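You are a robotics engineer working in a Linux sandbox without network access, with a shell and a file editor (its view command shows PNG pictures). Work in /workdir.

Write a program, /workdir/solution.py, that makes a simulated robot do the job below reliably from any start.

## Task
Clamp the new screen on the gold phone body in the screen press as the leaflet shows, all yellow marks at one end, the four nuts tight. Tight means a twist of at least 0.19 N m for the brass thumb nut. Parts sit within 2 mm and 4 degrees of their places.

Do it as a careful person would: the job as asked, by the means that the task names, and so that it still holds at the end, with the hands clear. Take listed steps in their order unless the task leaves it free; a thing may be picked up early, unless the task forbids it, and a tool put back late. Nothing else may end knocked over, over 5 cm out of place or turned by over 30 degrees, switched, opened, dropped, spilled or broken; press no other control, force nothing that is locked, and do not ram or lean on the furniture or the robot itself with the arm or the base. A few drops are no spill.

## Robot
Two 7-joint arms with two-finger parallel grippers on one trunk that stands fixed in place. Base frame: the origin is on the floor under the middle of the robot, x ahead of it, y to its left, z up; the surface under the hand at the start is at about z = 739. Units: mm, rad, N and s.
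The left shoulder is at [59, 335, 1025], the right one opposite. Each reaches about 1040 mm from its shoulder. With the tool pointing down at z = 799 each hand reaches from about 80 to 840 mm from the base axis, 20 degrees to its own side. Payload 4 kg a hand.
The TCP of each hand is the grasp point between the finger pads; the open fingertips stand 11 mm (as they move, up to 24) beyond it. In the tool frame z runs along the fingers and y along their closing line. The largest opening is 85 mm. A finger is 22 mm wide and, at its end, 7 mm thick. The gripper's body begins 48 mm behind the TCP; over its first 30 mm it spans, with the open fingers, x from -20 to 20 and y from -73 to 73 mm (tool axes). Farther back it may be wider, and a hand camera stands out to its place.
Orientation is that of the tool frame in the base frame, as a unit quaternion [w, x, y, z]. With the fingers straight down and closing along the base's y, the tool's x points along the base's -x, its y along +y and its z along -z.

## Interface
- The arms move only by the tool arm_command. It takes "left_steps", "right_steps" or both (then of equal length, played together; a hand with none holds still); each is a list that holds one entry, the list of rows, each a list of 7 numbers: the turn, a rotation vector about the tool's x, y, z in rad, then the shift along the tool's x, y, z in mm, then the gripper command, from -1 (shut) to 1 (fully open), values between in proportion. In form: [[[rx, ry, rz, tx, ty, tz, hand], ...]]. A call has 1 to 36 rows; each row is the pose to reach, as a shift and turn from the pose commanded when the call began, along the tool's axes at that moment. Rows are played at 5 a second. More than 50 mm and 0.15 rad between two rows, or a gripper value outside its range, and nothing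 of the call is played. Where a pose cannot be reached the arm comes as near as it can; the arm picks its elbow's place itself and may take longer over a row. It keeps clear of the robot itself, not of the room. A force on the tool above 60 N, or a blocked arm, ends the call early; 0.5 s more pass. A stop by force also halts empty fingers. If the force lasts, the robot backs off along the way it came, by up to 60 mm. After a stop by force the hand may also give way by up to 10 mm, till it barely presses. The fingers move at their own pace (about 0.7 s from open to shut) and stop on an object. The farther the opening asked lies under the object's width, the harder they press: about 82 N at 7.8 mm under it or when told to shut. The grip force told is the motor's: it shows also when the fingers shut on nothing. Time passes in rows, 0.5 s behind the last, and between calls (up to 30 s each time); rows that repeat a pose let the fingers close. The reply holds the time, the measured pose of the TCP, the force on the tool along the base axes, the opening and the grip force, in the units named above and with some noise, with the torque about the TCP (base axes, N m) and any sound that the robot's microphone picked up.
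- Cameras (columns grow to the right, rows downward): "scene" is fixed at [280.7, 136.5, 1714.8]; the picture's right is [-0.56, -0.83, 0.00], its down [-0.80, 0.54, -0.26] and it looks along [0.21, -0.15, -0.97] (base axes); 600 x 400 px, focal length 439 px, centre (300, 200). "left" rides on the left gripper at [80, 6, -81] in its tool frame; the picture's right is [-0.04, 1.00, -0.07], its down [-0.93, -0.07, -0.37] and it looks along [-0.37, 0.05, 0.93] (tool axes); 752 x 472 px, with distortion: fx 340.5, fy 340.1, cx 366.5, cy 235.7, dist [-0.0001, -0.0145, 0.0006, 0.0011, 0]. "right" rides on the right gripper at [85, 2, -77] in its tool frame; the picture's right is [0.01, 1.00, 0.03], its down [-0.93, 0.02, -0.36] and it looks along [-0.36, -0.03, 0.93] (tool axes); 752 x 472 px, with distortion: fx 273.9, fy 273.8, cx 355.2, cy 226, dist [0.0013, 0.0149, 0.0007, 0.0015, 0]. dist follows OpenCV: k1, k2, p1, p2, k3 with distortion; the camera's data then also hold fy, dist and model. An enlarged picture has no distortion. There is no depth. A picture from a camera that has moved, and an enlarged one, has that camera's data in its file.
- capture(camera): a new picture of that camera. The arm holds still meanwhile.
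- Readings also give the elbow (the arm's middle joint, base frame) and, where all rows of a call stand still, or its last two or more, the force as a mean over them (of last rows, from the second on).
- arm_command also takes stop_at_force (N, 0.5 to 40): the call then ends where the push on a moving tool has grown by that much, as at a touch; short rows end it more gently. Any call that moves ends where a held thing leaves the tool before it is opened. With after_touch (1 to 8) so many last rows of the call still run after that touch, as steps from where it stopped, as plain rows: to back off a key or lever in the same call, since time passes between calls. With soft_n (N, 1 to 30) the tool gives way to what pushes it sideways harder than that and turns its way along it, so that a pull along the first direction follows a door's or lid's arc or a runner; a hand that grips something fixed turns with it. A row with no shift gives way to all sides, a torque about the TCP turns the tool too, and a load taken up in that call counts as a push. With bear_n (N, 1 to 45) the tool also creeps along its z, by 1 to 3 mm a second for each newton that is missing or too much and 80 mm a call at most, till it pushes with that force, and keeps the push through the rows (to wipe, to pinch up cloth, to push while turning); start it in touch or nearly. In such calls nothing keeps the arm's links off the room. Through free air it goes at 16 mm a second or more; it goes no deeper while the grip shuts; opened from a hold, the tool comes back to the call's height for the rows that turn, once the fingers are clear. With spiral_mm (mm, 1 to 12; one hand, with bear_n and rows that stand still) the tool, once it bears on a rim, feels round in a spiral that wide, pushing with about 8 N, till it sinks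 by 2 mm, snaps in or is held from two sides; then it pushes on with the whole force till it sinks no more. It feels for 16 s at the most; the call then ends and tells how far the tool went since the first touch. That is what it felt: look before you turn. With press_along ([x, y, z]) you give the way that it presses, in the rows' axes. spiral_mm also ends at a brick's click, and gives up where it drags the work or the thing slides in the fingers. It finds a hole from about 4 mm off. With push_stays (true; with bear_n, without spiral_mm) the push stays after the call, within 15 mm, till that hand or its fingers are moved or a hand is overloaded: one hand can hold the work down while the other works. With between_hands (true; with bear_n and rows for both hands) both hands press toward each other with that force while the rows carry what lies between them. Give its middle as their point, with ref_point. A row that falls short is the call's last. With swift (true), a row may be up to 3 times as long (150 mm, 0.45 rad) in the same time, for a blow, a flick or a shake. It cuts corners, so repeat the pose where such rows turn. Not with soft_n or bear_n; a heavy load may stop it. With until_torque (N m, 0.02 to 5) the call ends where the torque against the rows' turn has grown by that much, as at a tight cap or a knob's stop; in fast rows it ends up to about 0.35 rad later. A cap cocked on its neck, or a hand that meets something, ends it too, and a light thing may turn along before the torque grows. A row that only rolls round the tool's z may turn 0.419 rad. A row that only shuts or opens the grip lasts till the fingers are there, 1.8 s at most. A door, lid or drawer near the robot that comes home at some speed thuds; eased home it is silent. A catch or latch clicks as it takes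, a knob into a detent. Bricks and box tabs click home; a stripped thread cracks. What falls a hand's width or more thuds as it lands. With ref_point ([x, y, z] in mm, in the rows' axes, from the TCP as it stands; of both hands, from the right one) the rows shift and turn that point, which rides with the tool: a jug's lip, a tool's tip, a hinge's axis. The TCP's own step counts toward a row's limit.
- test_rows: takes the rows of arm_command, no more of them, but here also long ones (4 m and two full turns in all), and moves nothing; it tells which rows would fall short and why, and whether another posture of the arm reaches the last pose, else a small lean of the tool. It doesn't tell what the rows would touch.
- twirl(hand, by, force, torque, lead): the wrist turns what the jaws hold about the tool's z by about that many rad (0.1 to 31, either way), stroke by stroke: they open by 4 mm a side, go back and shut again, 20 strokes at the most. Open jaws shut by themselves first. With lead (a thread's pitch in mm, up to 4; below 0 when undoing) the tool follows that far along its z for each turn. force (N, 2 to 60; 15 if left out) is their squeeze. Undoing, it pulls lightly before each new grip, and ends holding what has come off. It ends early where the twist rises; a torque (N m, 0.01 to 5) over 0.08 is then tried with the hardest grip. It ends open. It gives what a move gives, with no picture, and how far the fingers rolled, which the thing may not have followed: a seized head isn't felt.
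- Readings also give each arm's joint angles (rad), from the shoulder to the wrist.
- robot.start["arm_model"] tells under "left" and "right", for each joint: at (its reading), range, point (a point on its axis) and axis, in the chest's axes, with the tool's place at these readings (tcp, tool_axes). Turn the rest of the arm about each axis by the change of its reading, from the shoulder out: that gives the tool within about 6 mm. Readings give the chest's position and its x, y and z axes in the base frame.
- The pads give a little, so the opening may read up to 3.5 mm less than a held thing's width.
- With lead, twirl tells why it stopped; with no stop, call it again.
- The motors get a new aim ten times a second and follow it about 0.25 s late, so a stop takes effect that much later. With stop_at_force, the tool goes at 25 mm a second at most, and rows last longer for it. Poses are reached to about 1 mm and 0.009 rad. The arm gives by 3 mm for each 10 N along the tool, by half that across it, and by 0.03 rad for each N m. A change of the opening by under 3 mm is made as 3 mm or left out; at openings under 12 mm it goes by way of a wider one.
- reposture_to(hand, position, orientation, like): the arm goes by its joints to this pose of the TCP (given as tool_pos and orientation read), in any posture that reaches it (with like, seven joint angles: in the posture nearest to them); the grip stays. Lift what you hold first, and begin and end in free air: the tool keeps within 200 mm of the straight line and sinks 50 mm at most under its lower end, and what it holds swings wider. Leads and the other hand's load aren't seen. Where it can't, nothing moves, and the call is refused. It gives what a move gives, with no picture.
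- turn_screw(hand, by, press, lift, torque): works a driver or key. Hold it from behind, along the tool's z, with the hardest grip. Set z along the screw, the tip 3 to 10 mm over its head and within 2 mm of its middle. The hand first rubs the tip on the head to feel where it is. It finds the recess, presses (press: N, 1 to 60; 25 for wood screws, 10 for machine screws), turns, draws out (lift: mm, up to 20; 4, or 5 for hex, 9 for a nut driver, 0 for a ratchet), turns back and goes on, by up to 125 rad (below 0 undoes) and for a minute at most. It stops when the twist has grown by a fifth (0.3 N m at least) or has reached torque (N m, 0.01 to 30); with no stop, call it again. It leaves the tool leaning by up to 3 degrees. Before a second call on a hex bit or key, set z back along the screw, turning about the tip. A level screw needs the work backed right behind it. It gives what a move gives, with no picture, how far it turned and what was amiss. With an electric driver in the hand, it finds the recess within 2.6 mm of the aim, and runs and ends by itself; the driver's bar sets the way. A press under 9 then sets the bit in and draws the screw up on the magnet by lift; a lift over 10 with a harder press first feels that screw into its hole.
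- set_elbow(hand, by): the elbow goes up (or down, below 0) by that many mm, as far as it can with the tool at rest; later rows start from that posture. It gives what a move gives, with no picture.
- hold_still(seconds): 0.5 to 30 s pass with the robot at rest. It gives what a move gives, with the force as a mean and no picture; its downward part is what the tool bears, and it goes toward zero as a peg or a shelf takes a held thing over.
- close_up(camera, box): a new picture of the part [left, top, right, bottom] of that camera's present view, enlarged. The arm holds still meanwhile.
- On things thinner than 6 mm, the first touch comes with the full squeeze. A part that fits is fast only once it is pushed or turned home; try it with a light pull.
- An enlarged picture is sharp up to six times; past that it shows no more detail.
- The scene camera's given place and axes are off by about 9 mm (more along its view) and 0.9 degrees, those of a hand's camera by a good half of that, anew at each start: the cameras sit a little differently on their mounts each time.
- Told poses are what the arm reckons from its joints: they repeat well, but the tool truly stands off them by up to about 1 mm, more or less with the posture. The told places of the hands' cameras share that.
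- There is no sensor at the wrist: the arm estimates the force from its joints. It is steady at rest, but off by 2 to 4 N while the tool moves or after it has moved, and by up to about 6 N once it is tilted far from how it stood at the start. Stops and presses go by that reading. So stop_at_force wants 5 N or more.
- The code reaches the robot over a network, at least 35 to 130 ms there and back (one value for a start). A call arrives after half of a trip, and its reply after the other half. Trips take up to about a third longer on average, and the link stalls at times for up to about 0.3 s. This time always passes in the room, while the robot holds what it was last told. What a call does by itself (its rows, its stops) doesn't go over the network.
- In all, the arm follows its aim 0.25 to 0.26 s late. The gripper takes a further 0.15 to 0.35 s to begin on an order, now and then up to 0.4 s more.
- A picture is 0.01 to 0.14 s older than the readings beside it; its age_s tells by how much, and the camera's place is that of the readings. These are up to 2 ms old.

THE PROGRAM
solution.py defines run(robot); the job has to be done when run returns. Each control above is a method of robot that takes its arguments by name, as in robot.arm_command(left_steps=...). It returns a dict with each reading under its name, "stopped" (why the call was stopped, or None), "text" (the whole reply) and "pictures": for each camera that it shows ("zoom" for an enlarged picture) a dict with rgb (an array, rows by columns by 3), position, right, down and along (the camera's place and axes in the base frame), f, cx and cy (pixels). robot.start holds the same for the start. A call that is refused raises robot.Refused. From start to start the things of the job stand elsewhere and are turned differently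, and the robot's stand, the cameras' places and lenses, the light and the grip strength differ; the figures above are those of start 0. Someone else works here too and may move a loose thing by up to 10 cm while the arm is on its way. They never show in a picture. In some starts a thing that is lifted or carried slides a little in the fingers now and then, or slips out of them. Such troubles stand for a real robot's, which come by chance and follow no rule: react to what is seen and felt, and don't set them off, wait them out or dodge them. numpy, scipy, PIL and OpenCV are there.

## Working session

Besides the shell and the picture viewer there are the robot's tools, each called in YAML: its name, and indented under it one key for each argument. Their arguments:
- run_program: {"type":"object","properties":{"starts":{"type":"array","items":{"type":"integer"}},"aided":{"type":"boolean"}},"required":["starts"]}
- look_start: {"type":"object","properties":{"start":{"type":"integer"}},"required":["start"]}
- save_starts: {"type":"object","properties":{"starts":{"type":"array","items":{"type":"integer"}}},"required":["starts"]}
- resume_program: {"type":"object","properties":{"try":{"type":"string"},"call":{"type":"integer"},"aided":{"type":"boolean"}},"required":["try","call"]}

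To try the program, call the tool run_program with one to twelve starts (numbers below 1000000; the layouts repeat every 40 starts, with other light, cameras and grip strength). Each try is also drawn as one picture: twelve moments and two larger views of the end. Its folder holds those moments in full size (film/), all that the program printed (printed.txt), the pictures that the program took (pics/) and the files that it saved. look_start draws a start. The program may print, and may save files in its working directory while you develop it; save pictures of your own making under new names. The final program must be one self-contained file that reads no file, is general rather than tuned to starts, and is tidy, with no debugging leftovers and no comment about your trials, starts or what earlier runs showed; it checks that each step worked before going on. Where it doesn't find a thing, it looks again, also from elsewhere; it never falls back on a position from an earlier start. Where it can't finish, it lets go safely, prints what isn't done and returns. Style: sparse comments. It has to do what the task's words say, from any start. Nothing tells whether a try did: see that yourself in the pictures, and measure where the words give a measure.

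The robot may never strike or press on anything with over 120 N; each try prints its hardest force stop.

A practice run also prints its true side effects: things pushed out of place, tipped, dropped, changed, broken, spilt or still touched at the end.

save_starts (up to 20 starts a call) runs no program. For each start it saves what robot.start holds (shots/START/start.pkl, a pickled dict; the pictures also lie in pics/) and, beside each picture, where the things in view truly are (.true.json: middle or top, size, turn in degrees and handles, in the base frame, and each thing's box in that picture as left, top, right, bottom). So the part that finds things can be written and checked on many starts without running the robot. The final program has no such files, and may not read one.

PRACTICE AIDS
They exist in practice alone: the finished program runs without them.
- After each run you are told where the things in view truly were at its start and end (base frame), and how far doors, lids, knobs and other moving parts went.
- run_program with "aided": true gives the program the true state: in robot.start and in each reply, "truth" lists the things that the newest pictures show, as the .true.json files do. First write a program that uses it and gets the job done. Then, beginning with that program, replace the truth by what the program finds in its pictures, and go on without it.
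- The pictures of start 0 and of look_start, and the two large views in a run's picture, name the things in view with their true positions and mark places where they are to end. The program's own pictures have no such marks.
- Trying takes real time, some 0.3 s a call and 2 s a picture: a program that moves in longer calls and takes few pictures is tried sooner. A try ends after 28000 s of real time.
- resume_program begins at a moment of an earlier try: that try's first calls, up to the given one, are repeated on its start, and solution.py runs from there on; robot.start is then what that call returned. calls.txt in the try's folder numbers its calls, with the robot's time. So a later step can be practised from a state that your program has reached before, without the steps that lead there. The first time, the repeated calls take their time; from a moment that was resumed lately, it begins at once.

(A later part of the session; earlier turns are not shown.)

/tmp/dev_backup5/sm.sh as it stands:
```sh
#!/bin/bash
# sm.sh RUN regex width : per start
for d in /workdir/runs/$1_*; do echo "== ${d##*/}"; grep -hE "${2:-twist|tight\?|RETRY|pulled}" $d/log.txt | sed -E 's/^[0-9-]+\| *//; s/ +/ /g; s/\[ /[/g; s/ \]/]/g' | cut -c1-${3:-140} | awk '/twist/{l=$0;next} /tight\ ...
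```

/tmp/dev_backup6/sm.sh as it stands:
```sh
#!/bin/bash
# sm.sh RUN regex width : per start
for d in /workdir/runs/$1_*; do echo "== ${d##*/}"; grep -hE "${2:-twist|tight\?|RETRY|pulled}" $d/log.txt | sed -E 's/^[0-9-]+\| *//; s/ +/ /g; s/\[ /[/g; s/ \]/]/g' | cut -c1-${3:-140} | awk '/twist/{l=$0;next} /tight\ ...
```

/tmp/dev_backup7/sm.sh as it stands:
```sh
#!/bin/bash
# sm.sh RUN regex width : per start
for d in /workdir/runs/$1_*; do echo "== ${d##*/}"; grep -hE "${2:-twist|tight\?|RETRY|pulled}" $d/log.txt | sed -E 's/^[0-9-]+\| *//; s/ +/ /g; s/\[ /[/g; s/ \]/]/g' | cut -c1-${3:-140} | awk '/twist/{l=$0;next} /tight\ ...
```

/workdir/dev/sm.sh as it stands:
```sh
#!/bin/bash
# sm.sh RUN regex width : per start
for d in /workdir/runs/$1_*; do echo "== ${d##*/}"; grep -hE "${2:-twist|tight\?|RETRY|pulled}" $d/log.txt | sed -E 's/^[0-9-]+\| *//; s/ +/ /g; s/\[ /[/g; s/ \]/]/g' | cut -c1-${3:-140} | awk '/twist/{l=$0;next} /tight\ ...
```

View /tmp/m.png

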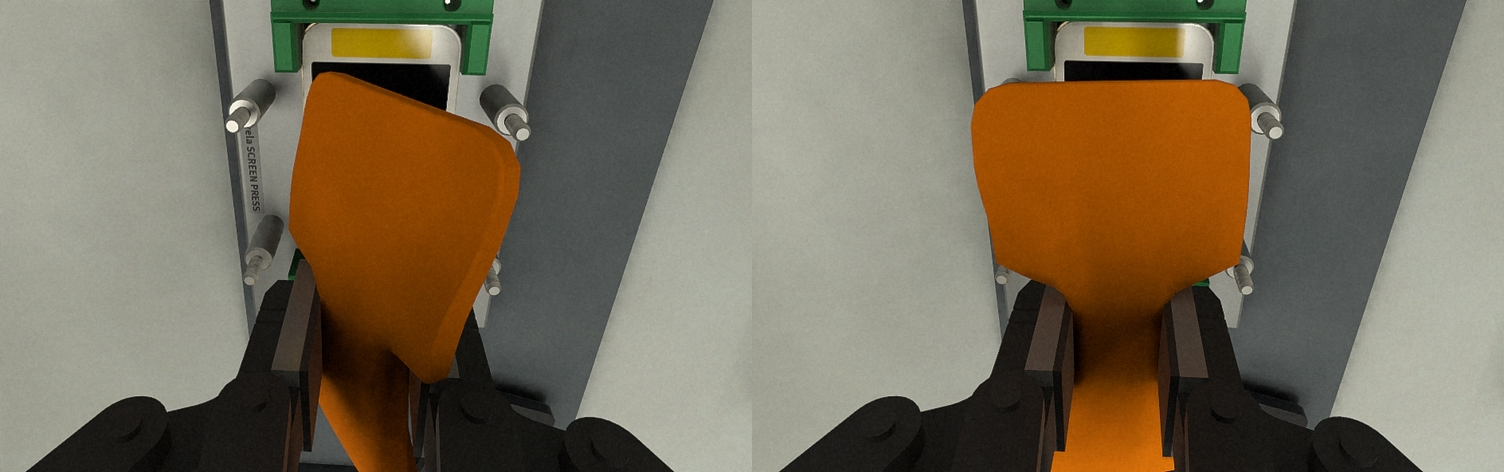

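run_program:
  starts: [41,85,130,213,266,1003,2019,5026,7777,12345,54321,99842]

```text
start 41: the program ran to its end; ended at 1039 s after 471 calls; force stops 0; side effects: none; picture: runs/029_start41/film.png
truly, at the start (base frame, mm): green mould end middle [786.0, -31.0, 749.0], turned -4.0 degrees; blue clamp bar middle [713.0, 200.0, 748.0], turned -94.0 degrees; green mould end middle [779.0, -138.0, 749.0], turned -4.0 degrees; blue clamp bar middle [661.0, -356.0, 748.0], turned 91.0 degrees; gold phone body middle [663.0, 106.0, 747.0], turned 79.0 degrees; new white screen middle [752.0, 101.0, 745.0], turned 94.0 degrees; orange foam pad middle [647.0, -256.0, 743.0], turned -94.0 degrees; black pressure plate middle [731.0, -262.0, 748.0], turned -94.0 degrees; brass thumb nut middle [673.0, 247.0, 743.0], turned -76.0 degrees; brass thumb nut middle [744.0, 235.0, 743.0], turned -101.0 degrees; brass thumb nut middle [650.0, -411.0, 743.0], turned 81.0 degrees; brass thumb nut middle [722.0, -402.0, 743.0], turned 61.0 degrees; blue contact plate middle [605.0, -547.0, 747.0], turned -93.0 degrees; green radio board middle [685.0, -551.0, 746.0], turned -93.0 degrees; screen press middle [682.0, -78.0, 766.0], turned -94.0 degrees; grey job board middle [710.0, -80.0, 737.0], turned -94.0 degrees
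truly, at the end (base frame, mm): green mould end middle [678.0, -144.0, 763.0], turned -94.0 degrees; blue clamp bar middle [680.0, -113.0, 786.0], turned -94.0 degrees; green mould end middle [686.0, -13.0, 763.0], turned 87.0 degrees; blue clamp bar middle [684.0, -43.0, 786.0], turned 86.0 degrees; orange foam pad middle [683.0, -77.0, 770.0], turned -94.0 degrees; black pressure plate middle [683.0, -79.0, 777.0], turned -94.0 degrees; brass thumb nut middle [632.0, -40.0, 797.0], turned -45.0 degrees; brass thumb nut middle [735.0, -47.0, 798.0], turned -70.0 degrees; brass thumb nut middle [628.0, -109.0, 797.0], turned -154.0 degrees; brass thumb nut middle [731.0, -116.0, 797.0], turned 179.0 degrees; blue contact plate middle [605.0, -547.0, 747.0], turned -93.0 degrees; green radio board middle [685.0, -551.0, 746.0], turned -93.0 degrees; test fixture middle [617.0, -684.0, 756.0], turned -93.0 degrees; beige job board middle [643.0, -685.0, 738.0], turned -93.0 degrees
Trying the bar again: it slipped out of the fingers
 471 1038.8 end: real 1593 cpu 79 retries 1

start 85: the program ran to its end; ended at 842 s after 384 calls; force stops 0; side effects: none; picture: runs/029_start85/film.png
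truly, at the start (base frame, mm): green mould end middle [712.0, 62.0, 753.0], turned -167.0 degrees; blue clamp bar middle [628.0, 304.0, 752.0], turned 86.0 degrees; green mould end middle [712.0, -29.0, 753.0], turned 5.0 degrees; blue clamp bar middle [597.0, -239.0, 752.0], turned 91.0 degrees; gold phone body middle [662.0, -150.0, 752.0], turned -93.0 degrees; new white screen middle [688.0, 199.0, 750.0], turned -108.0 degrees; orange foam pad middle [573.0, -144.0, 749.0], turned -93.0 degrees; black pressure plate middle [578.0, 202.0, 752.0], turned 93.0 degrees; brass thumb nut middle [580.0, 365.0, 748.0], turned -118.0 degrees; brass thumb nut middle [664.0, 341.0, 748.0], turned -143.0 degrees; brass thumb nut middle [580.0, -279.0, 748.0], turned -10.0 degrees; brass thumb nut middle [645.0, -307.0, 748.0], turned -118.0 degrees; screen press middle [608.0, 29.0, 769.0], turned -93.0 degrees; grey job board middle [638.0, 27.0, 742.0], turned -93.0 degrees; blue contact plate middle [565.0, -453.0, 752.0], turned -96.0 degrees; green radio board middle [647.0, -462.0, 751.0], turned -96.0 degrees
truly, at the end (base frame, mm): green mould end middle [604.0, -33.0, 766.0], turned -94.0 degrees; blue clamp bar middle [611.0, 62.0, 788.0], turned 86.0 degrees; green mould end middle [612.0, 90.0, 766.0], turned 86.0 degrees; blue clamp bar middle [606.0, -2.0, 787.0], turned 87.0 degrees; gold phone body middle [608.0, 29.0, 764.0], turned -94.0 degrees; new white screen middle [608.0, 28.0, 769.0], turned -94.0 degrees; orange foam pad middle [608.0, 29.0, 773.0], turned -94.0 degrees; black pressure plate middle [607.0, 29.0, 779.0], turned 86.0 degrees; brass thumb nut middle [658.0, 58.0, 799.0], turned -152.0 degrees; brass thumb nut middle [562.0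, 65.0, 799.0], turned -176.0 degrees; brass thumb nut middle [654.0, -6.0, 799.0], turned 48.0 degrees; brass thumb nut middle [558.0, 0.0, 799.0], turned -79.0 degrees; blue contact plate middle [565.0, -453.0, 752.0], turned -96.0 degrees; green radio board middle [647.0, -462.0, 751.0], turned -96.0 degrees; test fixture middle [570.0, -593.0, 761.0], turned -96.0 degrees; beige job board middle [596.0, -596.0, 743.0], turned -96.0 degrees
Trying the nut again: it slipped out of the fingers
Trying the nut again: the fingers met something
 384  842.2 end: real 1320 cpu 25 retries 2

start 130: the program ran to its end; ended at 842 s after 369 calls; force stops 0; side effects: none; picture: runs/029_start130/film.png
truly, at the start (base frame, mm): green mould end middle [743.0, 49.0, 757.0], turned 21.0 degrees; blue clamp bar middle [636.0, 265.0, 756.0], turned -87.0 degrees; green mould end middle [736.0, -83.0, 757.0], turned 172.0 degrees; blue clamp bar middle [664.0, -298.0, 756.0], turned 74.0 degrees; gold phone body middle [715.0, -211.0, 756.0], turned 106.0 degrees; new white screen middle [684.0, 165.0, 754.0], turned -102.0 degrees; orange foam pad middle [621.0, -200.0, 753.0], turned -87.0 degrees; black pressure plate middle [595.0, 151.0, 756.0], turned 93.0 degrees; brass thumb nut middle [583.0, 309.0, 752.0], turned -125.0 degrees; brass thumb nut middle [649.0, 321.0, 752.0], turned 16.0 degrees; brass thumb nut middle [618.0, -333.0, 752.0], turned 14.0 degrees; brass thumb nut middle [683.0, -364.0, 752.0], turned 16.0 degrees; screen press middle [636.0, -18.0, 773.0], turned -87.0 degrees; grey job board middle [665.0, -16.0, 746.0], turned -87.0 degrees; blue contact plate middle [658.0, -483.0, 755.0], turned -91.0 degrees
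truly, at the end (base frame, mm): green mould end middle [634.0, 43.0, 769.0], turned 93.0 degrees; blue clamp bar middle [635.0, 14.0, 791.0], turned -88.0 degrees; green mould end middle [639.0, -78.0, 769.0], turned -87.0 degrees; blue clamp bar middle [638.0, -49.0, 791.0], turned 93.0 degrees; gold phone body middle [637.0, -18.0, 767.0], turned -87.0 degrees; new white screen middle [637.0, -18.0, 772.0], turned -87.0 degrees; orange foam pad middle [637.0, -16.0, 776.0], turned -87.0 degrees; black pressure plate middle [637.0, -17.0, 783.0], turned 93.0 degrees; brass thumb nut middle [587.0, 12.0, 801.0], turned -163.0 degrees; brass thumb nut middle [682.0, 16.0, 801.0], turned -131.0 degrees; brass thumb nut middle [685.0, -47.0, 801.0], turned 62.0 degrees; brass thumb nut middle [590.0, -51.0, 801.0], turned 56.0 degrees
 369  842.2 end: real 1494 cpu 18 retries 0

start 213: the program ran to its end; ended at 894 s after 430 calls; force stops 0; side effects: none; picture: runs/029_start213/film.png
truly, at the start (base frame, mm): green mould end middle [780.0, 14.0, 768.0], turned 15.0 degrees; blue clamp bar middle [677.0, 239.0, 767.0], turned -89.0 degrees; green mould end middle [779.0, -113.0, 768.0], turned -22.0 degrees; blue clamp bar middle [666.0, -330.0, 767.0], turned 95.0 degrees; gold phone body middle [733.0, -228.0, 767.0], turned 93.0 degrees; new white screen middle [729.0, 136.0, 764.0], turned 89.0 degrees; orange foam pad middle [648.0, -229.0, 764.0], turned -89.0 degrees; black pressure plate middle [625.0, 137.0, 767.0], turned -87.0 degrees; brass thumb nut middle [639.0, 274.0, 762.0], turned 60.0 degrees; brass thumb nut middle [728.0, 282.0, 762.0], turned 161.0 degrees; brass thumb nut middle [647.0, -398.0, 762.0],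 turned 83.0 degrees; brass thumb nut middle [729.0, -360.0, 762.0], turned -146.0 degrees; screen press middle [668.0, -46.0, 784.0], turned -89.0 degrees; grey job board middle [696.0, -45.0, 756.0], turned -89.0 degrees; blue contact plate middle [634.0, -496.0, 765.0], turned -101.0 degrees; green radio board middle [707.0, -510.0, 764.0], turned -101.0 degrees
truly, at the end (base frame, mm): green mould end middle [668.0, 17.0, 781.0], turned 91.0 degrees; blue clamp bar middle [667.0, -13.0, 803.0], turned -89.0 degrees; green mould end middle [669.0, -109.0, 781.0], turned -89.0 degrees; blue clamp bar middle [668.0, -79.0, 803.0], turned 90.0 degrees; gold phone body middle [669.0, -45.0, 779.0], turned -89.0 degrees; new white screen middle [668.0, -46.0, 784.0], turned -89.0 degrees; orange foam pad middle [668.0, -46.0, 788.0], turned -89.0 degrees; black pressure plate middle [669.0, -46.0, 795.0], turned -89.0 degrees; brass thumb nut middle [618.0, -14.0, 815.0], turned 138.0 degrees; brass thumb nut middle [717.0, -12.0, 815.0], turned -102.0 degrees; brass thumb nut middle [619.0, -80.0, 815.0], turned -104.0 degrees; brass thumb nut middle [718.0, -78.0, 815.0], turned 80.0 degrees; blue contact plate middle [634.0, -496.0, 765.0], turned -101.0 degrees; test fixture middle [629.0, -622.0, 773.0], turned -101.0 degrees; green radio board middle [707.0, -510.0, 764.0], turned -101.0 degrees; beige job board middle [652.0, -627.0, 757.0], turned -101.0 degrees
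 430  893.6 end: real 1497 cpu 24 retries 0

start 266: the program ran to its end; ended at 1037 s after 467 calls; force stops 0; side effects: none; picture: runs/029_start266/film.png
truly, at the start (base frame, mm): green mould end middle [784.0, -70.0, 759.0], turned -179.0 degrees; blue clamp bar middle [726.0, 177.0, 759.0], turned -95.0 degrees; green mould end middle [783.0, -190.0, 759.0], turned 156.0 degrees; blue clamp bar middle [673.0, -382.0, 759.0], turned 95.0 degrees; gold phone body middle [683.0, 78.0, 759.0], turned 75.0 degrees; new white screen middle [761.0, 75.0, 757.0], turned 82.0 degrees; orange foam pad middle [645.0, -279.0, 755.0], turned -95.0 degrees; black pressure plate middle [730.0, -294.0, 759.0], turned -112.0 degrees; brass thumb nut middle [710.0, 221.0, 754.0], turned -26.0 degrees; brass thumb nut middle [758.0, 244.0, 754.0], turned -80.0 degrees; brass thumb nut middle [643.0, -422.0, 754.0], turned 46.0 degrees; brass thumb nut middle [684.0, -429.0, 754.0], turned 49.0 degrees; blue contact plate middle [608.0, -613.0, 757.0], turned -95.0 degrees; screen press middle [686.0, -101.0, 774.0], turned -95.0 degrees; green radio board middle [683.0, -620.0, 757.0], turned -95.0 degrees; grey job board middle [714.0, -104.0, 749.0], turned -95.0 degrees
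truly, at the end (base frame, mm): green mould end middle [680.0, -158.0, 771.0], turned -95.0 degrees; blue clamp bar middle [682.0, -130.0, 791.0], turned -95.0 degrees; green mould end middle [690.0, -44.0, 771.0], turned 85.0 degrees; blue clamp bar middle [688.0, -71.0, 791.0], turned 85.0 degrees; gold phone body middle [685.0, -100.0, 769.0], turned -95.0 degrees; new white screen middle [685.0, -101.0, 774.0], turned -95.0 degrees; orange foam pad middle [685.0, -102.0, 777.0], turned -95.0 degrees; black pressure plate middle [685.0, -102.0, 783.0], turned -95.0 degrees; brass thumb nut middle [643.0, -67.0, 801.0], turned -6.0 degrees; brass thumb nut middle [732.0, -75.0, 801.0], turned -85.0 degrees; brass thumb nut middle [638.0, -126.0, 801.0], turned 128.0 degrees; brass thumb nut middle [727.0, -134.0, 801.0], turned 128.0 degrees; blue contact plate middle [608.0, -613.0, 757.0], turned -95.0 degrees; test fixture middle [616.0, -741.0, 766.0], turned -95.0 degrees
 467 1037.3 end: real 1850 cpu 30 retries 0

start 1003: the program ran to its end; ended at 819 s after 400 calls; force stops 0; side effects: none; picture: runs/029_start1003/film.png
truly, at the start (base frame, mm): green mould end middle [660.0, -2.0, 768.0], turned -175.0 degrees; blue clamp bar middle [558.0, 229.0, 768.0], turned -84.0 degrees; green mould end middle [652.0, -100.0, 768.0], turned -6.0 degrees; blue clamp bar middle [565.0, -326.0, 768.0], turned 91.0 degrees; gold phone body middle [612.0, -227.0, 767.0], turned 78.0 degrees; new white screen middle [612.0, 131.0, 765.0], turned -111.0 degrees; orange foam pad middle [524.0, -228.0, 764.0], turned -89.0 degrees; black pressure plate middle [507.0, 133.0, 768.0], turned -127.0 degrees; brass thumb nut middle [529.0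, 278.0, 763.0], turned 151.0 degrees; brass thumb nut middle [574.0, 293.0, 763.0], turned -159.0 degrees; brass thumb nut middle [520.0, -370.0, 763.0], turned 110.0 degrees; brass thumb nut middle [605.0, -362.0, 763.0], turned 173.0 degrees; blue contact plate middle [537.0, -505.0, 766.0], turned -107.0 degrees; green radio board middle [615.0, -530.0, 766.0], turned -107.0 degrees; leaflet middle [790.0, -162.0, 882.0], turned -90.0 degrees; screen press middle [547.0, -49.0, 785.0], turned -89.0 degrees
truly, at the end (base frame, mm): green mould end middle [546.0, 16.0, 782.0], turned 91.0 degrees; blue clamp bar middle [547.0, -15.0, 804.0], turned -89.0 degrees; green mould end middle [547.0, -112.0, 782.0], turned -89.0 degrees; blue clamp bar middle [547.0, -81.0, 804.0], turned 91.0 degrees; gold phone body middle [547.0, -48.0, 779.0], turned -90.0 degrees; orange foam pad middle [547.0, -48.0, 789.0], turned -90.0 degrees; black pressure plate middle [547.0, -49.0, 796.0], turned -89.0 degrees; brass thumb nut middle [596.0, -15.0, 815.0], turned -171.0 degrees; brass thumb nut middle [496.0, -16.0, 815.0], turned -126.0 degrees; brass thumb nut middle [497.0, -82.0, 815.0], turned -134.0 degrees; brass thumb nut middle [597.0, -81.0, 815.0], turned -73.0 degrees; blue contact plate middle [537.0, -505.0, 766.0], turned -107.0 degrees; test fixture middle [515.0, -643.0, 776.0], turned -107.0 degrees; green radio board middle [615.0, -530.0, 766.0], turned -107.0 degrees; beige job board middle [540.0, -651.0, 758.0], turned -107.0 degrees
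Trying the body again: it slipped out of the fingers
Trying the screen again: it slipped out of the fingers
 400  818.6 end: real 1551 cpu 39 retries 2

start 2019: the program ran to its end; ended at 855 s after 405 calls; force stops 0; side effects: none; picture: runs/029_start2019/film.png
truly, at the start (base frame, mm): green mould end middle [737.0, 153.0, 766.0], turned -154.0 degrees; blue clamp bar middle [604.0, 377.0, 766.0], turned 84.0 degrees; green mould end middle [745.0, 65.0, 766.0], turned -21.0 degrees; blue clamp bar middle [667.0, -159.0, 766.0], turned -84.0 degrees; gold phone body middle [701.0, -71.0, 765.0], turned -91.0 degrees; new white screen middle [666.0, 284.0, 763.0], turned -95.0 degrees; orange foam pad middle [619.0, -69.0, 763.0], turned -84.0 degrees; black pressure plate middle [564.0, 271.0, 766.0], turned 94.0 degrees; brass thumb nut middle [580.0, 428.0, 761.0], turned 117.0 degrees; brass thumb nut middle [649.0, 415.0, 761.0], turned -89.0 degrees; brass thumb nut middle [637.0, -225.0, 761.0], turned -76.0 degrees; brass thumb nut middle [687.0, -194.0, 761.0], turned 88.0 degrees; screen press middle [624.0, 106.0, 781.0], turned -84.0 degrees; grey job board middle [653.0, 109.0, 755.0], turned -84.0 degrees
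truly, at the end (base frame, mm): green mould end middle [619.0, 162.0, 778.0], turned 97.0 degrees; blue clamp bar middle [622.0, 135.0, 798.0], turned 96.0 degrees; green mould end middle [631.0, 47.0, 778.0], turned -84.0 degrees; blue clamp bar middle [629.0, 74.0, 798.0], turned -84.0 degrees; gold phone body middle [626.0, 105.0, 776.0], turned -84.0 degrees; new white screen middle [626.0, 104.0, 781.0], turned -84.0 degrees; orange foam pad middle [626.0, 103.0, 784.0], turned -84.0 degrees; black pressure plate middle [626.0, 104.0, 791.0], turned 96.0 degrees; brass thumb nut middle [667.0, 140.0, 809.0], turned -44.0 degrees; brass thumb nut middle [674.0, 79.0, 809.0], turned 104.0 degrees; brass thumb nut middle [583.0, 70.0, 809.0], turned -171.0 degrees; brass thumb nut middle [576.0, 130.0, 809.0], turned 1.0 degrees; blue contact plate middle [657.0, -411.0, 764.0], turned -78.0 degrees
Trying the nut again: it lies differently
Trying the nut again: it slipped out of the fingers
 405  854.5 end: real 1381 cpu 23 retries 2

start 5026: the program ran to its end; ended at 1066 s after 500 calls; force stops 0; side effects: none; picture: runs/029_start5026/film.png
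truly, at the start (base frame, mm): green mould end middle [784.0, -70.0, 759.0], turned -179.0 degrees; blue clamp bar middle [726.0, 177.0, 759.0], turned -95.0 degrees; green mould end middle [783.0, -190.0, 759.0], turned 156.0 degrees; blue clamp bar middle [673.0, -382.0, 759.0], turned 95.0 degrees; gold phone body middle [683.0, 78.0, 759.0], turned 75.0 degrees; new white screen middle [761.0, 75.0, 757.0], turned 82.0 degrees; orange foam pad middle [645.0, -280.0, 755.0], turned -95.0 degrees; black pressure plate middle [730.0, -294.0, 759.0], turned -112.0 degrees; brass thumb nut middle [710.0, 221.0, 754.0], turned -26.0 degrees; brass thumb nut middle [758.0, 244.0, 754.0], turned -80.0 degrees; brass thumb nut middle [643.0, -422.0, 754.0], turned 46.0 degrees; brass thumb nut middle [684.0, -429.0, 754.0], turned 49.0 degrees; screen press middle [686.0, -102.0, 774.0], turned -95.0 degrees; grey job board middle [714.0, -104.0, 749.0], turned -95.0 degrees
truly, at the end (base frame, mm): green mould end middle [681.0, -159.0, 771.0], turned -96.0 degrees; blue clamp bar middle [684.0, -132.0, 791.0], turned -95.0 degrees; green mould end middle [692.0, -46.0, 771.0], turned 85.0 degrees; blue clamp bar middle [689.0, -73.0, 791.0], turned 84.0 degrees; gold phone body middle [687.0, -103.0, 769.0], turned -96.0 degrees; new white screen middle [686.0, -102.0, 774.0], turned -96.0 degrees; orange foam pad middle [686.0, -103.0, 777.0], turned -95.0 degrees; black pressure plate middle [685.0, -103.0, 783.0], turned -96.0 degrees; brass thumb nut middle [733.0, -77.0, 801.0], turned -36.0 degrees; brass thumb nut middle [644.0, -68.0, 801.0], turned -45.0 degrees; brass thumb nut middle [639.0, -127.0, 801.0], turned 114.0 degrees; brass thumb nut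 middle [727.0, -136.0, 801.0], turned 123.0 degrees
 500 1065.9 end: real 2029 cpu 43 retries 0

start 7777: the program ran to its end; ended at 1058 s after 461 calls; force stops 0; side effects: none; picture: runs/029_start7777/film.png
truly, at the start (base frame, mm): green mould end middle [794.0, 17.0, 759.0], turned -177.0 degrees; blue clamp bar middle [748.0, 253.0, 759.0], turned 93.0 degrees; green mould end middle [795.0, -113.0, 759.0], turned 18.0 degrees; blue clamp bar middle [686.0, -308.0, 759.0], turned -121.0 degrees; gold phone body middle [745.0, -223.0, 759.0], turned 56.0 degrees; new white screen middle [773.0, 153.0, 757.0], turned -94.0 degrees; orange foam pad middle [647.0, -201.0, 755.0], turned -96.0 degrees; black pressure plate middle [677.0, 156.0, 759.0], turned -78.0 degrees; brass thumb nut middle [716.0, 311.0, 754.0], turned -163.0 degrees; brass thumb nut middle [760.0, 301.0, 754.0], turned 103.0 degrees; brass thumb nut middle [645.0, -358.0, 754.0], turned -164.0 degrees; brass thumb nut middle [690.0, -364.0, 754.0], turned -174.0 degrees; white boot stick middle [520.0, -738.0, 769.0], turned -101.0 degrees; test fixture middle [578.0, -611.0, 768.0], turned -101.0 degrees; blue contact plate middle [584.0, -474.0, 758.0], turned -101.0 degrees; red press cover middle [575.0, -749.0, 766.0], turned -101.0 degrees
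truly, at the end (base frame, mm): green mould end middle [696.0, 37.0, 771.0], turned 84.0 degrees; blue clamp bar middle [693.0, 9.0, 792.0], turned 84.0 degrees; green mould end middle [684.0, -78.0, 771.0], turned -96.0 degrees; blue clamp bar middle [687.0, -50.0, 792.0], turned -96.0 degrees; gold phone body middle [690.0, -20.0, 769.0], turned -96.0 degrees; new white screen middle [690.0, -21.0, 774.0], turned -96.0 degrees; orange foam pad middle [689.0, -20.0, 778.0], turned -96.0 degrees; black pressure plate middle [689.0, -20.0, 784.0], turned -96.0 degrees; brass thumb nut middle [738.0, 5.0, 802.0], turned -97.0 degrees; brass thumb nut middle [648.0, 15.0, 802.0], turned 179.0 degrees; brass thumb nut middle [641.0, -46.0, 802.0], turned 3.0 degrees; brass thumb nut middle [732.0, -55.0, 802.0], turned 32.0 degrees; blue contact plate middle [584.0, -474.0, 758.0], turned -101.0 degrees; test fixture middle [578.0, -611.0, 768.0], turned -101.0 degrees; green radio board middle [663.0, -490.0, 758.0], turned -101.0 degrees; beige job board middle [603.0, -616.0, 750.0], turned -101.0 degrees
Trying the bar again: it lies differently
 461 1058.2 end: real 1849 cpu 28 retries 1

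start 12345: the program ran to its end; ended at 945 s after 454 calls; force stops 0; side effects: none; picture: runs/029_start12345/film.png
truly, at the start (base frame, mm): green mould end middle [729.0, 64.0, 767.0], turned 5.0 degrees; blue clamp bar middle [622.0, 286.0, 766.0], turned -85.0 degrees; green mould end middle [744.0, -42.0, 767.0], turned 7.0 degrees; blue clamp bar middle [674.0, -283.0, 766.0], turned -85.0 degrees; gold phone body middle [595.0, 192.0, 766.0], turned 96.0 degrees; new white screen middle [678.0, 193.0, 763.0], turned -80.0 degrees; orange foam pad middle [628.0, -186.0, 763.0], turned -85.0 degrees; black pressure plate middle [716.0, -183.0, 766.0], turned 105.0 degrees; brass thumb nut middle [592.0, 340.0, 762.0], turned 145.0 degrees; brass thumb nut middle [648.0, 354.0, 762.0], turned 26.0 degrees; brass thumb nut middle [640.0, -346.0, 762.0], turned 22.0 degrees; brass thumb nut middle [719.0, -348.0, 762.0], turned 162.0 degrees; screen press middle [634.0, 0.0, 784.0], turned -85.0 degrees; grey job board middle [662.0, 3.0, 755.0], turned -85.0 degrees; leaflet middle [872.0, 72.0, 881.0], turned -82.0 degrees
truly, at the end (base frame, mm): green mould end middle [629.0, 64.0, 780.0], turned 96.0 degrees; blue clamp bar middle [631.0, 33.0, 803.0], turned -85.0 degrees; green mould end middle [640.0, -65.0, 780.0], turned -85.0 degrees; blue clamp bar middle [638.0, -34.0, 803.0], turned -85.0 degrees; gold phone body middle [635.0, 0.0, 778.0], turned -85.0 degrees; new white screen middle [635.0, -1.0, 784.0], turned -85.0 degrees; orange foam pad middle [635.0, -1.0, 788.0], turned -86.0 degrees; black pressure plate middle [634.0, -1.0, 795.0], turned 95.0 degrees; brass thumb nut middle [682.0, 38.0, 815.0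], turned -121.0 degrees; brass thumb nut middle [581.0, 29.0, 815.0], turned 100.0 degrees; brass thumb nut middle [688.0, -29.0, 815.0], turned -176.0 degrees; brass thumb nut middle [587.0, -38.0, 815.0], turned -26.0 degrees; blue contact plate middle [672.0, -461.0, 764.0], turned -104.0 degrees; test fixture middle [659.0, -594.0, 774.0], turned -104.0 degrees
Trying the plate again: it does not sit in its place
Trying the bar again: it slipped out of the fingers
 454  944.9 end: real 1575 cpu 37 retries 2

start 54321: the program ran to its end; ended at 1137 s after 533 calls; force stops 0; side effects: none; picture: runs/029_start54321/film.png
truly, at the start (base frame, mm): green mould end middle [786.0, -31.0, 749.0], turned -4.0 degrees; blue clamp bar middle [713.0, 200.0, 748.0], turned -94.0 degrees; green mould end middle [779.0, -138.0, 749.0], turned -4.0 degrees; blue clamp bar middle [661.0, -356.0, 748.0], turned 91.0 degrees; gold phone body middle [663.0, 106.0, 747.0], turned 79.0 degrees; new white screen middle [752.0, 101.0, 745.0], turned 94.0 degrees; orange foam pad middle [647.0, -256.0, 743.0], turned -94.0 degrees; black pressure plate middle [731.0, -262.0, 748.0], turned -94.0 degrees; brass thumb nut middle [673.0, 247.0, 743.0], turned -76.0 degrees; brass thumb nut middle [744.0, 236.0, 743.0], turned -101.0 degrees; brass thumb nut middle [650.0, -411.0, 743.0], turned 81.0 degrees; brass thumb nut middle [722.0, -402.0, 743.0], turned 61.0 degrees; screen press middle [682.0, -78.0, 766.0], turned -94.0 degrees; grey job board middle [710.0, -80.0, 737.0], turned -94.0 degrees; blue contact plate middle [605.0, -547.0, 747.0], turned -93.0 degrees
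truly, at the end (base frame, mm): green mould end middle [677.0, -144.0, 763.0], turned -94.0 degrees; blue clamp bar middle [679.0, -113.0, 786.0], turned -95.0 degrees; green mould end middle [687.0, -13.0, 763.0], turned 86.0 degrees; blue clamp bar middle [685.0, -44.0, 786.0], turned 85.0 degrees; new white screen middle [682.0, -78.0, 766.0], turned -95.0 degrees; black pressure plate middle [682.0, -80.0, 777.0], turned -95.0 degrees; brass thumb nut middle [633.0, -40.0, 797.0], turned -39.0 degrees; brass thumb nut middle [736.0, -48.0, 797.0], turned -85.0 degrees; brass thumb nut middle [628.0, -109.0, 797.0], turned -173.0 degrees; brass thumb nut middle [730.0, -117.0, 797.0], turned -138.0 degrees; blue contact plate middle [605.0, -547.0, 747.0], turned -93.0 degrees; green radio board middle [685.0, -551.0, 746.0], turned -93.0 degrees; test fixture middle [618.0, -684.0, 756.0], turned -93.0 degrees; beige job board middle [643.0, -685.0, 738.0], turned -93.0 degrees
Trying the nut again: it does not sit in its place
 533 1136.6 end: real 1735 cpu 67 retries 1

start 99842: the program ran to its end; ended at 1084 s after 495 calls; force stops 0; side effects: none; picture: runs/029_start99842/film.png
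truly, at the start (base frame, mm): green mould end middle [770.0, -58.0, 765.0], turned 173.0 degrees; blue clamp bar middle [706.0, 173.0, 764.0], turned 81.0 degrees; green mould end middle [758.0, -163.0, 765.0], turned 173.0 degrees; blue clamp bar middle [655.0, -375.0, 764.0], turned 90.0 degrees; gold phone body middle [657.0, 89.0, 764.0], turned 82.0 degrees; new white screen middle [743.0, 74.0, 761.0], turned 80.0 degrees; orange foam pad middle [614.0, -271.0, 759.0], turned -97.0 degrees; black pressure plate middle [702.0, -282.0, 764.0], turned 83.0 degrees; brass thumb nut middle [688.0, 230.0, 760.0], turned -20.0 degrees; brass thumb nut middle [744.0, 211.0, 760.0], turned -29.0 degrees; brass thumb nut middle [605.0, -415.0, 760.0], turned 159.0 degrees; brass thumb nut middle [679.0, -440.0, 760.0], turned -175.0 degrees; screen press middle [659.0, -98.0, 782.0], turned -97.0 degrees; grey job board middle [688.0, -102.0, 753.0], turned -97.0 degrees; blue contact plate middle [577.0, -562.0, 762.0], turned -104.0 degrees
truly, at the end (base frame, mm): green mould end middle [651.0, -163.0, 779.0], turned -97.0 degrees; blue clamp bar middle [655.0, -133.0, 801.0], turned 83.0 degrees; green mould end middle [666.0, -35.0, 779.0], turned 83.0 degrees; blue clamp bar middle [663.0, -66.0, 801.0], turned 83.0 degrees; new white screen middle [658.0, -98.0, 782.0], turned -97.0 degrees; orange foam pad middle [659.0, -100.0, 786.0], turned -97.0 degrees; black pressure plate middle [659.0, -100.0, 793.0], turned 83.0 degrees; brass thumb nut middle [713.0, -71.0, 813.0], turned 4.0 degrees; brass thumb nut middle [604.0, -127.0, 813.0], turned -2.0 degrees; brass thumb nut middle [612.0, -59.0, 813.0], turned -176.0 degrees; brass thumb nut middle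 [705.0, -138.0, 813.0], turned -91.0 degrees; green radio board middle [651.0, -581.0, 762.0], turned -104.0 degrees; beige job board middle [586.0, -698.0, 754.0], turned -104.0 degrees
Trying the foam again: the right hand was stopped: stopped in row 1 (right hand): the held thing left the tool; the commanded pose is now the measured one
Trying the nut again: it slipped out of the fingers
Trying the nut again: it is not where it was
 495 1084.2 end: real 1668 cpu 45 retries 3
```

```bash
cd /workdir && cat > dev/nt.sh <<'E'
#!/bin/bash
/workdir/dev/sm.sh $1 'twist|tight\?' 260 | sed -E 's/twist \[.*\] \[(.*)\]/\1/' | awk '/==/{print;next}{print $(NF-4),"b"$(NF-2),int($NF)" |"}' | paste -sd' ' | sed 's/== /\n/g'
E
chmod +x dev/nt.sh; dev/nt.sh 029; f(){ sed -E 's/ +/ /g; s/\[ /[/g; s/ \]/]/g' | cut -c1-150; }; grep -h "plate" runs/029_start12345/log.txt | grep -v " cand \| try " | f; echo; grep -h -B14 -A16 "RETRY nut" runs/029_start54321/log.txt | grep -v " cand \| try \| move " | f; grep -h "inspect\|found nut\|placed nut\|pulled" runs/029_start54321/log.txt | f
```

```text
029_start1003 0.54 b0.09 1702 | 0.59 b0.10 1717 | 0.54 b0.00 1725 | 0.48 b0.02 1702 | 
029_start12345 0.47 b-0.12 2145 | 0.57 b-0.15 2010 | 0.51 b0.08 2002 | 0.47 b0.09 2017 | 
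029_start130 0.45 b-0.04 2130 | 0.45 b-0.09 2130 | 0.60 b0.02 2227 | 0.43 b-0.00 2145 | 
029_start2019 0.61 b0.06 1882 | 0.70 b0.08 1890 | 0.49 b0.08 1897 | 0.53 b0.11 1912 | 
029_start213 0.74 b0.04 1642 | 0.53 b0.04 1642 | 0.63 b-0.12 1717 | 0.73 b-0.13 1657 | 
029_start266 0.48 b0.10 2077 | 0.47 b0.13 2137 | 0.54 b-0.13 2190 | 0.47 b-0.06 2122 | 
029_start41 0.61 b0.13 1687 | 0.50 b0.15 1717 | 0.44 b0.05 1792 | 0.43 b0.05 1687 | 
029_start5026 0.41 b0.02 2137 | 0.51 b-0.05 2092 | 0.40 b-0.06 2205 | 0.50 b-0.14 2085 | 
029_start54321 0.66 b0.03 1717 | 0.43 b-0.09 187 | 0.49 b0.07 1635 | 0.51 b0.16 1807 | 0.73 b0.11 1702 | 
029_start7777 0.44 b-0.06 2115 | 0.40 b-0.03 2055 | 0.45 b-0.06 2107 | 0.42 b-0.04 2025 | 
029_start85 0.50 b0.07 1770 | 0.52 b0.09 1785 | 0.47 b0.06 1762 | 0.52 b0.10 1770 | 
029_start99842 0.50 b-0.03 1717 | 0.45 b0.03 1770 | 0.58 b0.06 1740 | 0.46 b-0.05 1740 |
1| 64 96.3 inspect plate (189.1 64.1 1.4 y9.6 s0.2) 3 0.82 (189.1 63.5 1.3 y9.6 s0.3) 
1| 147 251.8 plan plate ways_to_seat 3.0 right w 60/70 [0. -0. 11.68] tilt -0 lean -0 roll 268 | tilt 0 lean -0 roll 295 | (-0.0 0.0 30.3 y-0.0 s0.0)
1| 149 256.0 locate plate (188.7 64.7 1.0 y9.9 s0.5) 0.92 c1.00 [0. -0.37 -0.32] [-0.05 0.18 -0.19] 
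1| 151 261.2 gripped plate 59.9 60.0 [-0.8 1.3 2.2] [0.12 0.03 0.54]
1| 155 266.0 sight plate 0.95 c1.00 [0.46 0.15 0.4] [-0.33 -0.56 0.12] 
1| 157 268.3 sight plate 0.78 c1.00 [2.81 0.26 -3.21] [-1.45 1.43 -0.48] 
1| 158 270.6 down plate [0.67 0.01 2.21] [-2.5 -2.4 4.8]
1| 159 271.7 down plate [0.77 0.31 1.71] [-2.6 -2.8 10.]
1| 162 274.9 locate plate (-2.2 0.7 30.7 y0.1 s0.4) 0.86 c1.00 [-2.22 0.65 0.72] [-0.24 -0.28 0.08] 
0| 162 274.9 placed plate off [-2.07 0.4 0.55] [-0.25 -0.34 0.12]
0| 162 274.9 RETRY plate it does not sit in its place
1| 169 288.8 inspect plate (-2.0 0.4 30.7 y0.1 s0.4) 3 0.94 (-1.7 -0.7 31.1 y0.7 s0.2) 
1| 169 288.8 plan plate ways_to_seat 0.8 left w 60/70 [0. -0. 11.68] tilt 0 lean 0 roll 126 | tilt 0 lean -0 roll 125 | (0.0 0.0 30.3 y-0.0 s0.0)
1| 171 290.6 locate plate (-1.7 -0.1 31.2 y0.6 s0.2) 0.81 c1.00 [-0.02 0.53 0.02] [0.08 -0.26 -0.14] 
0| 171 290.6 placed plate off [-1.98 0.44 0.73] [-0.09 -0.29 -0.01]
1| 173 294.9 gripped plate 59.9 60.0 [-0.3 -3.1 0.] [0.22 0.52 -0.41]
1| 177 298.9 sight plate 0.96 c1.00 [0.81 0.16 0.55] [-0.67 0.51 -0.2] 
1| 179 301.2 sight plate 0.96 c1.00 [0.26 -0.17 0.02] [0.03 -0.23 0.07] 
1| 180 303.2 down plate [0.38 -0.27 0.8] [-1.8 -2.1 5.5]
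1| 183 306.9 locate plate (0.4 0.1 31.3 y-0.2 s0.3) 0.92 c1.00 [0.35 0.1 1.13] [-0.02 -0.28 -0.15] 
0| 183 306.9 placed plate off [0.39 0.08 1.13] [-0.04 -0.29 -0.2]

1| 290 625.9 twist [0. 0.32] [25.8 25.8] 0.16 base -0.09
1| 291 626.9 twist [0. 0.32 0.22] [25.8 25.8 25.8] 0.27 base -0.09
1| 292 627.9 twist [0. 0.32 0.22 0.39] [25.8 25.8 25.8 25.8] 0.30 base -0.09
1| 293 628.9 twist [0. 0.32 0.22 0.39 0.48] [25.8 25.8 25.8 25.8 25.8] 0.43 base -0.09
0| 294 630.1 tight? True 187.50 
1| 296 631.8 locate nut (34.6 -51.6 59.6 y93.9 s0.6) 0.97 c0.87 [-0.04 -0.21 4.95] [-0.38 0.09 -0.56] 
2| 296 631.8 press 0.82 [-0.19 -0.29 0.98] -0.02
0| 296 631.8 placed nut off [0.51 0.01 3.94] [-0.53 -0.23 63.88]
0| 296 631.8 RETRY nut it does not sit in its place
1| 302 641.2 inspect nut (34.8 -51.3 59.6 y93.9 s0.6) 3 0.95 (34.7 -51.5 60.0 y94.6 s0.5) 
1| 302 641.2 plan nut ways_to_seat 0.2 right w 27/37 [0. -0. 11.69] tilt 0 lean 0 roll 202 | tilt 0 lean -0 roll 206 | (34.4 -51.5 55.3 y90.0 s0.0)
1| 304 645.0 locate nut (35.1 -51.6 59.2 y94.5 s0.3) 0.96 c1.00 [-0.18 -0.35 -0.81] [0.1 0.03 -0.08] 
2| 304 645.0 press 0.63 [0.75 1.18 1.15] -0.18
0| 304 645.0 placed nut off [-1.14 -0.19 3.32] [-0.27 -0.04 4.73]
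1| 304 645.0 arc 322.50 0.00
1| 308 659.8 stroke 315.00 120 27.9 [0.4 2.7 -0.6] 0.16 
1| 19 31.0 found nut (321.4 60.7 1.5 y-0.1 s0.0) 0.84 
1| 19 31.0 found nut (334.6 -11.0 1.4 y1.7 s0.1) 0.80 
1| 36 61.4 found nut (-323.6 -29.4 0.8 y3.4 s0.2) 0.82 
1| 36 61.4 found nut (-316.8 42.3 0.7 y-0.0 s0.1) 0.76 
1| 54 102.8 inspect mould (79.9 -143.7 1.7 y90.2 s0.2) 3 0.90 (80.0 -144.1 1.8 y90.3 s0.3) 
1| 88 178.1 inspect mould (-81.3 -144.3 1.4 y-135.2 s0.2) 3 0.92 (-81.6 -144.3 1.5 y-135.2 s0.3) 
1| 137 282.8 inspect screen (-159.8 -144.6 -16.4 y-180.0 s0.2) 3 0.83 (-159.6 -144.5 -17.1 y180.0 s0.6) 
0| 234 485.1 pulled 0.00 [0.2 0.4 0.6] height 3.48
0| 268 579.6 placed nut off [0.02 -0.24 -0.34] [-0.89 0.39 64.36]
0| 283 611.4 pulled 0.00 [-5.2 -2.1 -2.7] height 4.02
0| 296 631.8 placed nut off [0.51 0.01 3.94] [-0.53 -0.23 63.88]
1| 302 641.2 inspect nut (34.8 -51.3 59.6 y93.9 s0.6) 3 0.95 (34.7 -51.5 60.0 y94.6 s0.5) 
0| 304 645.0 placed nut off [-1.14 -0.19 3.32] [-0.27 -0.04 4.73]
0| 366 768.9 placed nut off [-1.74 -0.72 1.4] [-0.44 0.17 3.69]
0| 381 800.4 pulled 0.00 [-1.1 -1. -3.8] height 5.05
0| 486 1014.4 placed nut off [0.02 -0.06 -0.14] [0.27 2.86 124.41]
0| 501 1045.6 pulled 0.00 [-0.5 -1.8 -3.1] height 4.02
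0| 532 1133.0 placed nut off [-0.08 -0.35 -0.71] [-0.23 0.29 94.39]
```

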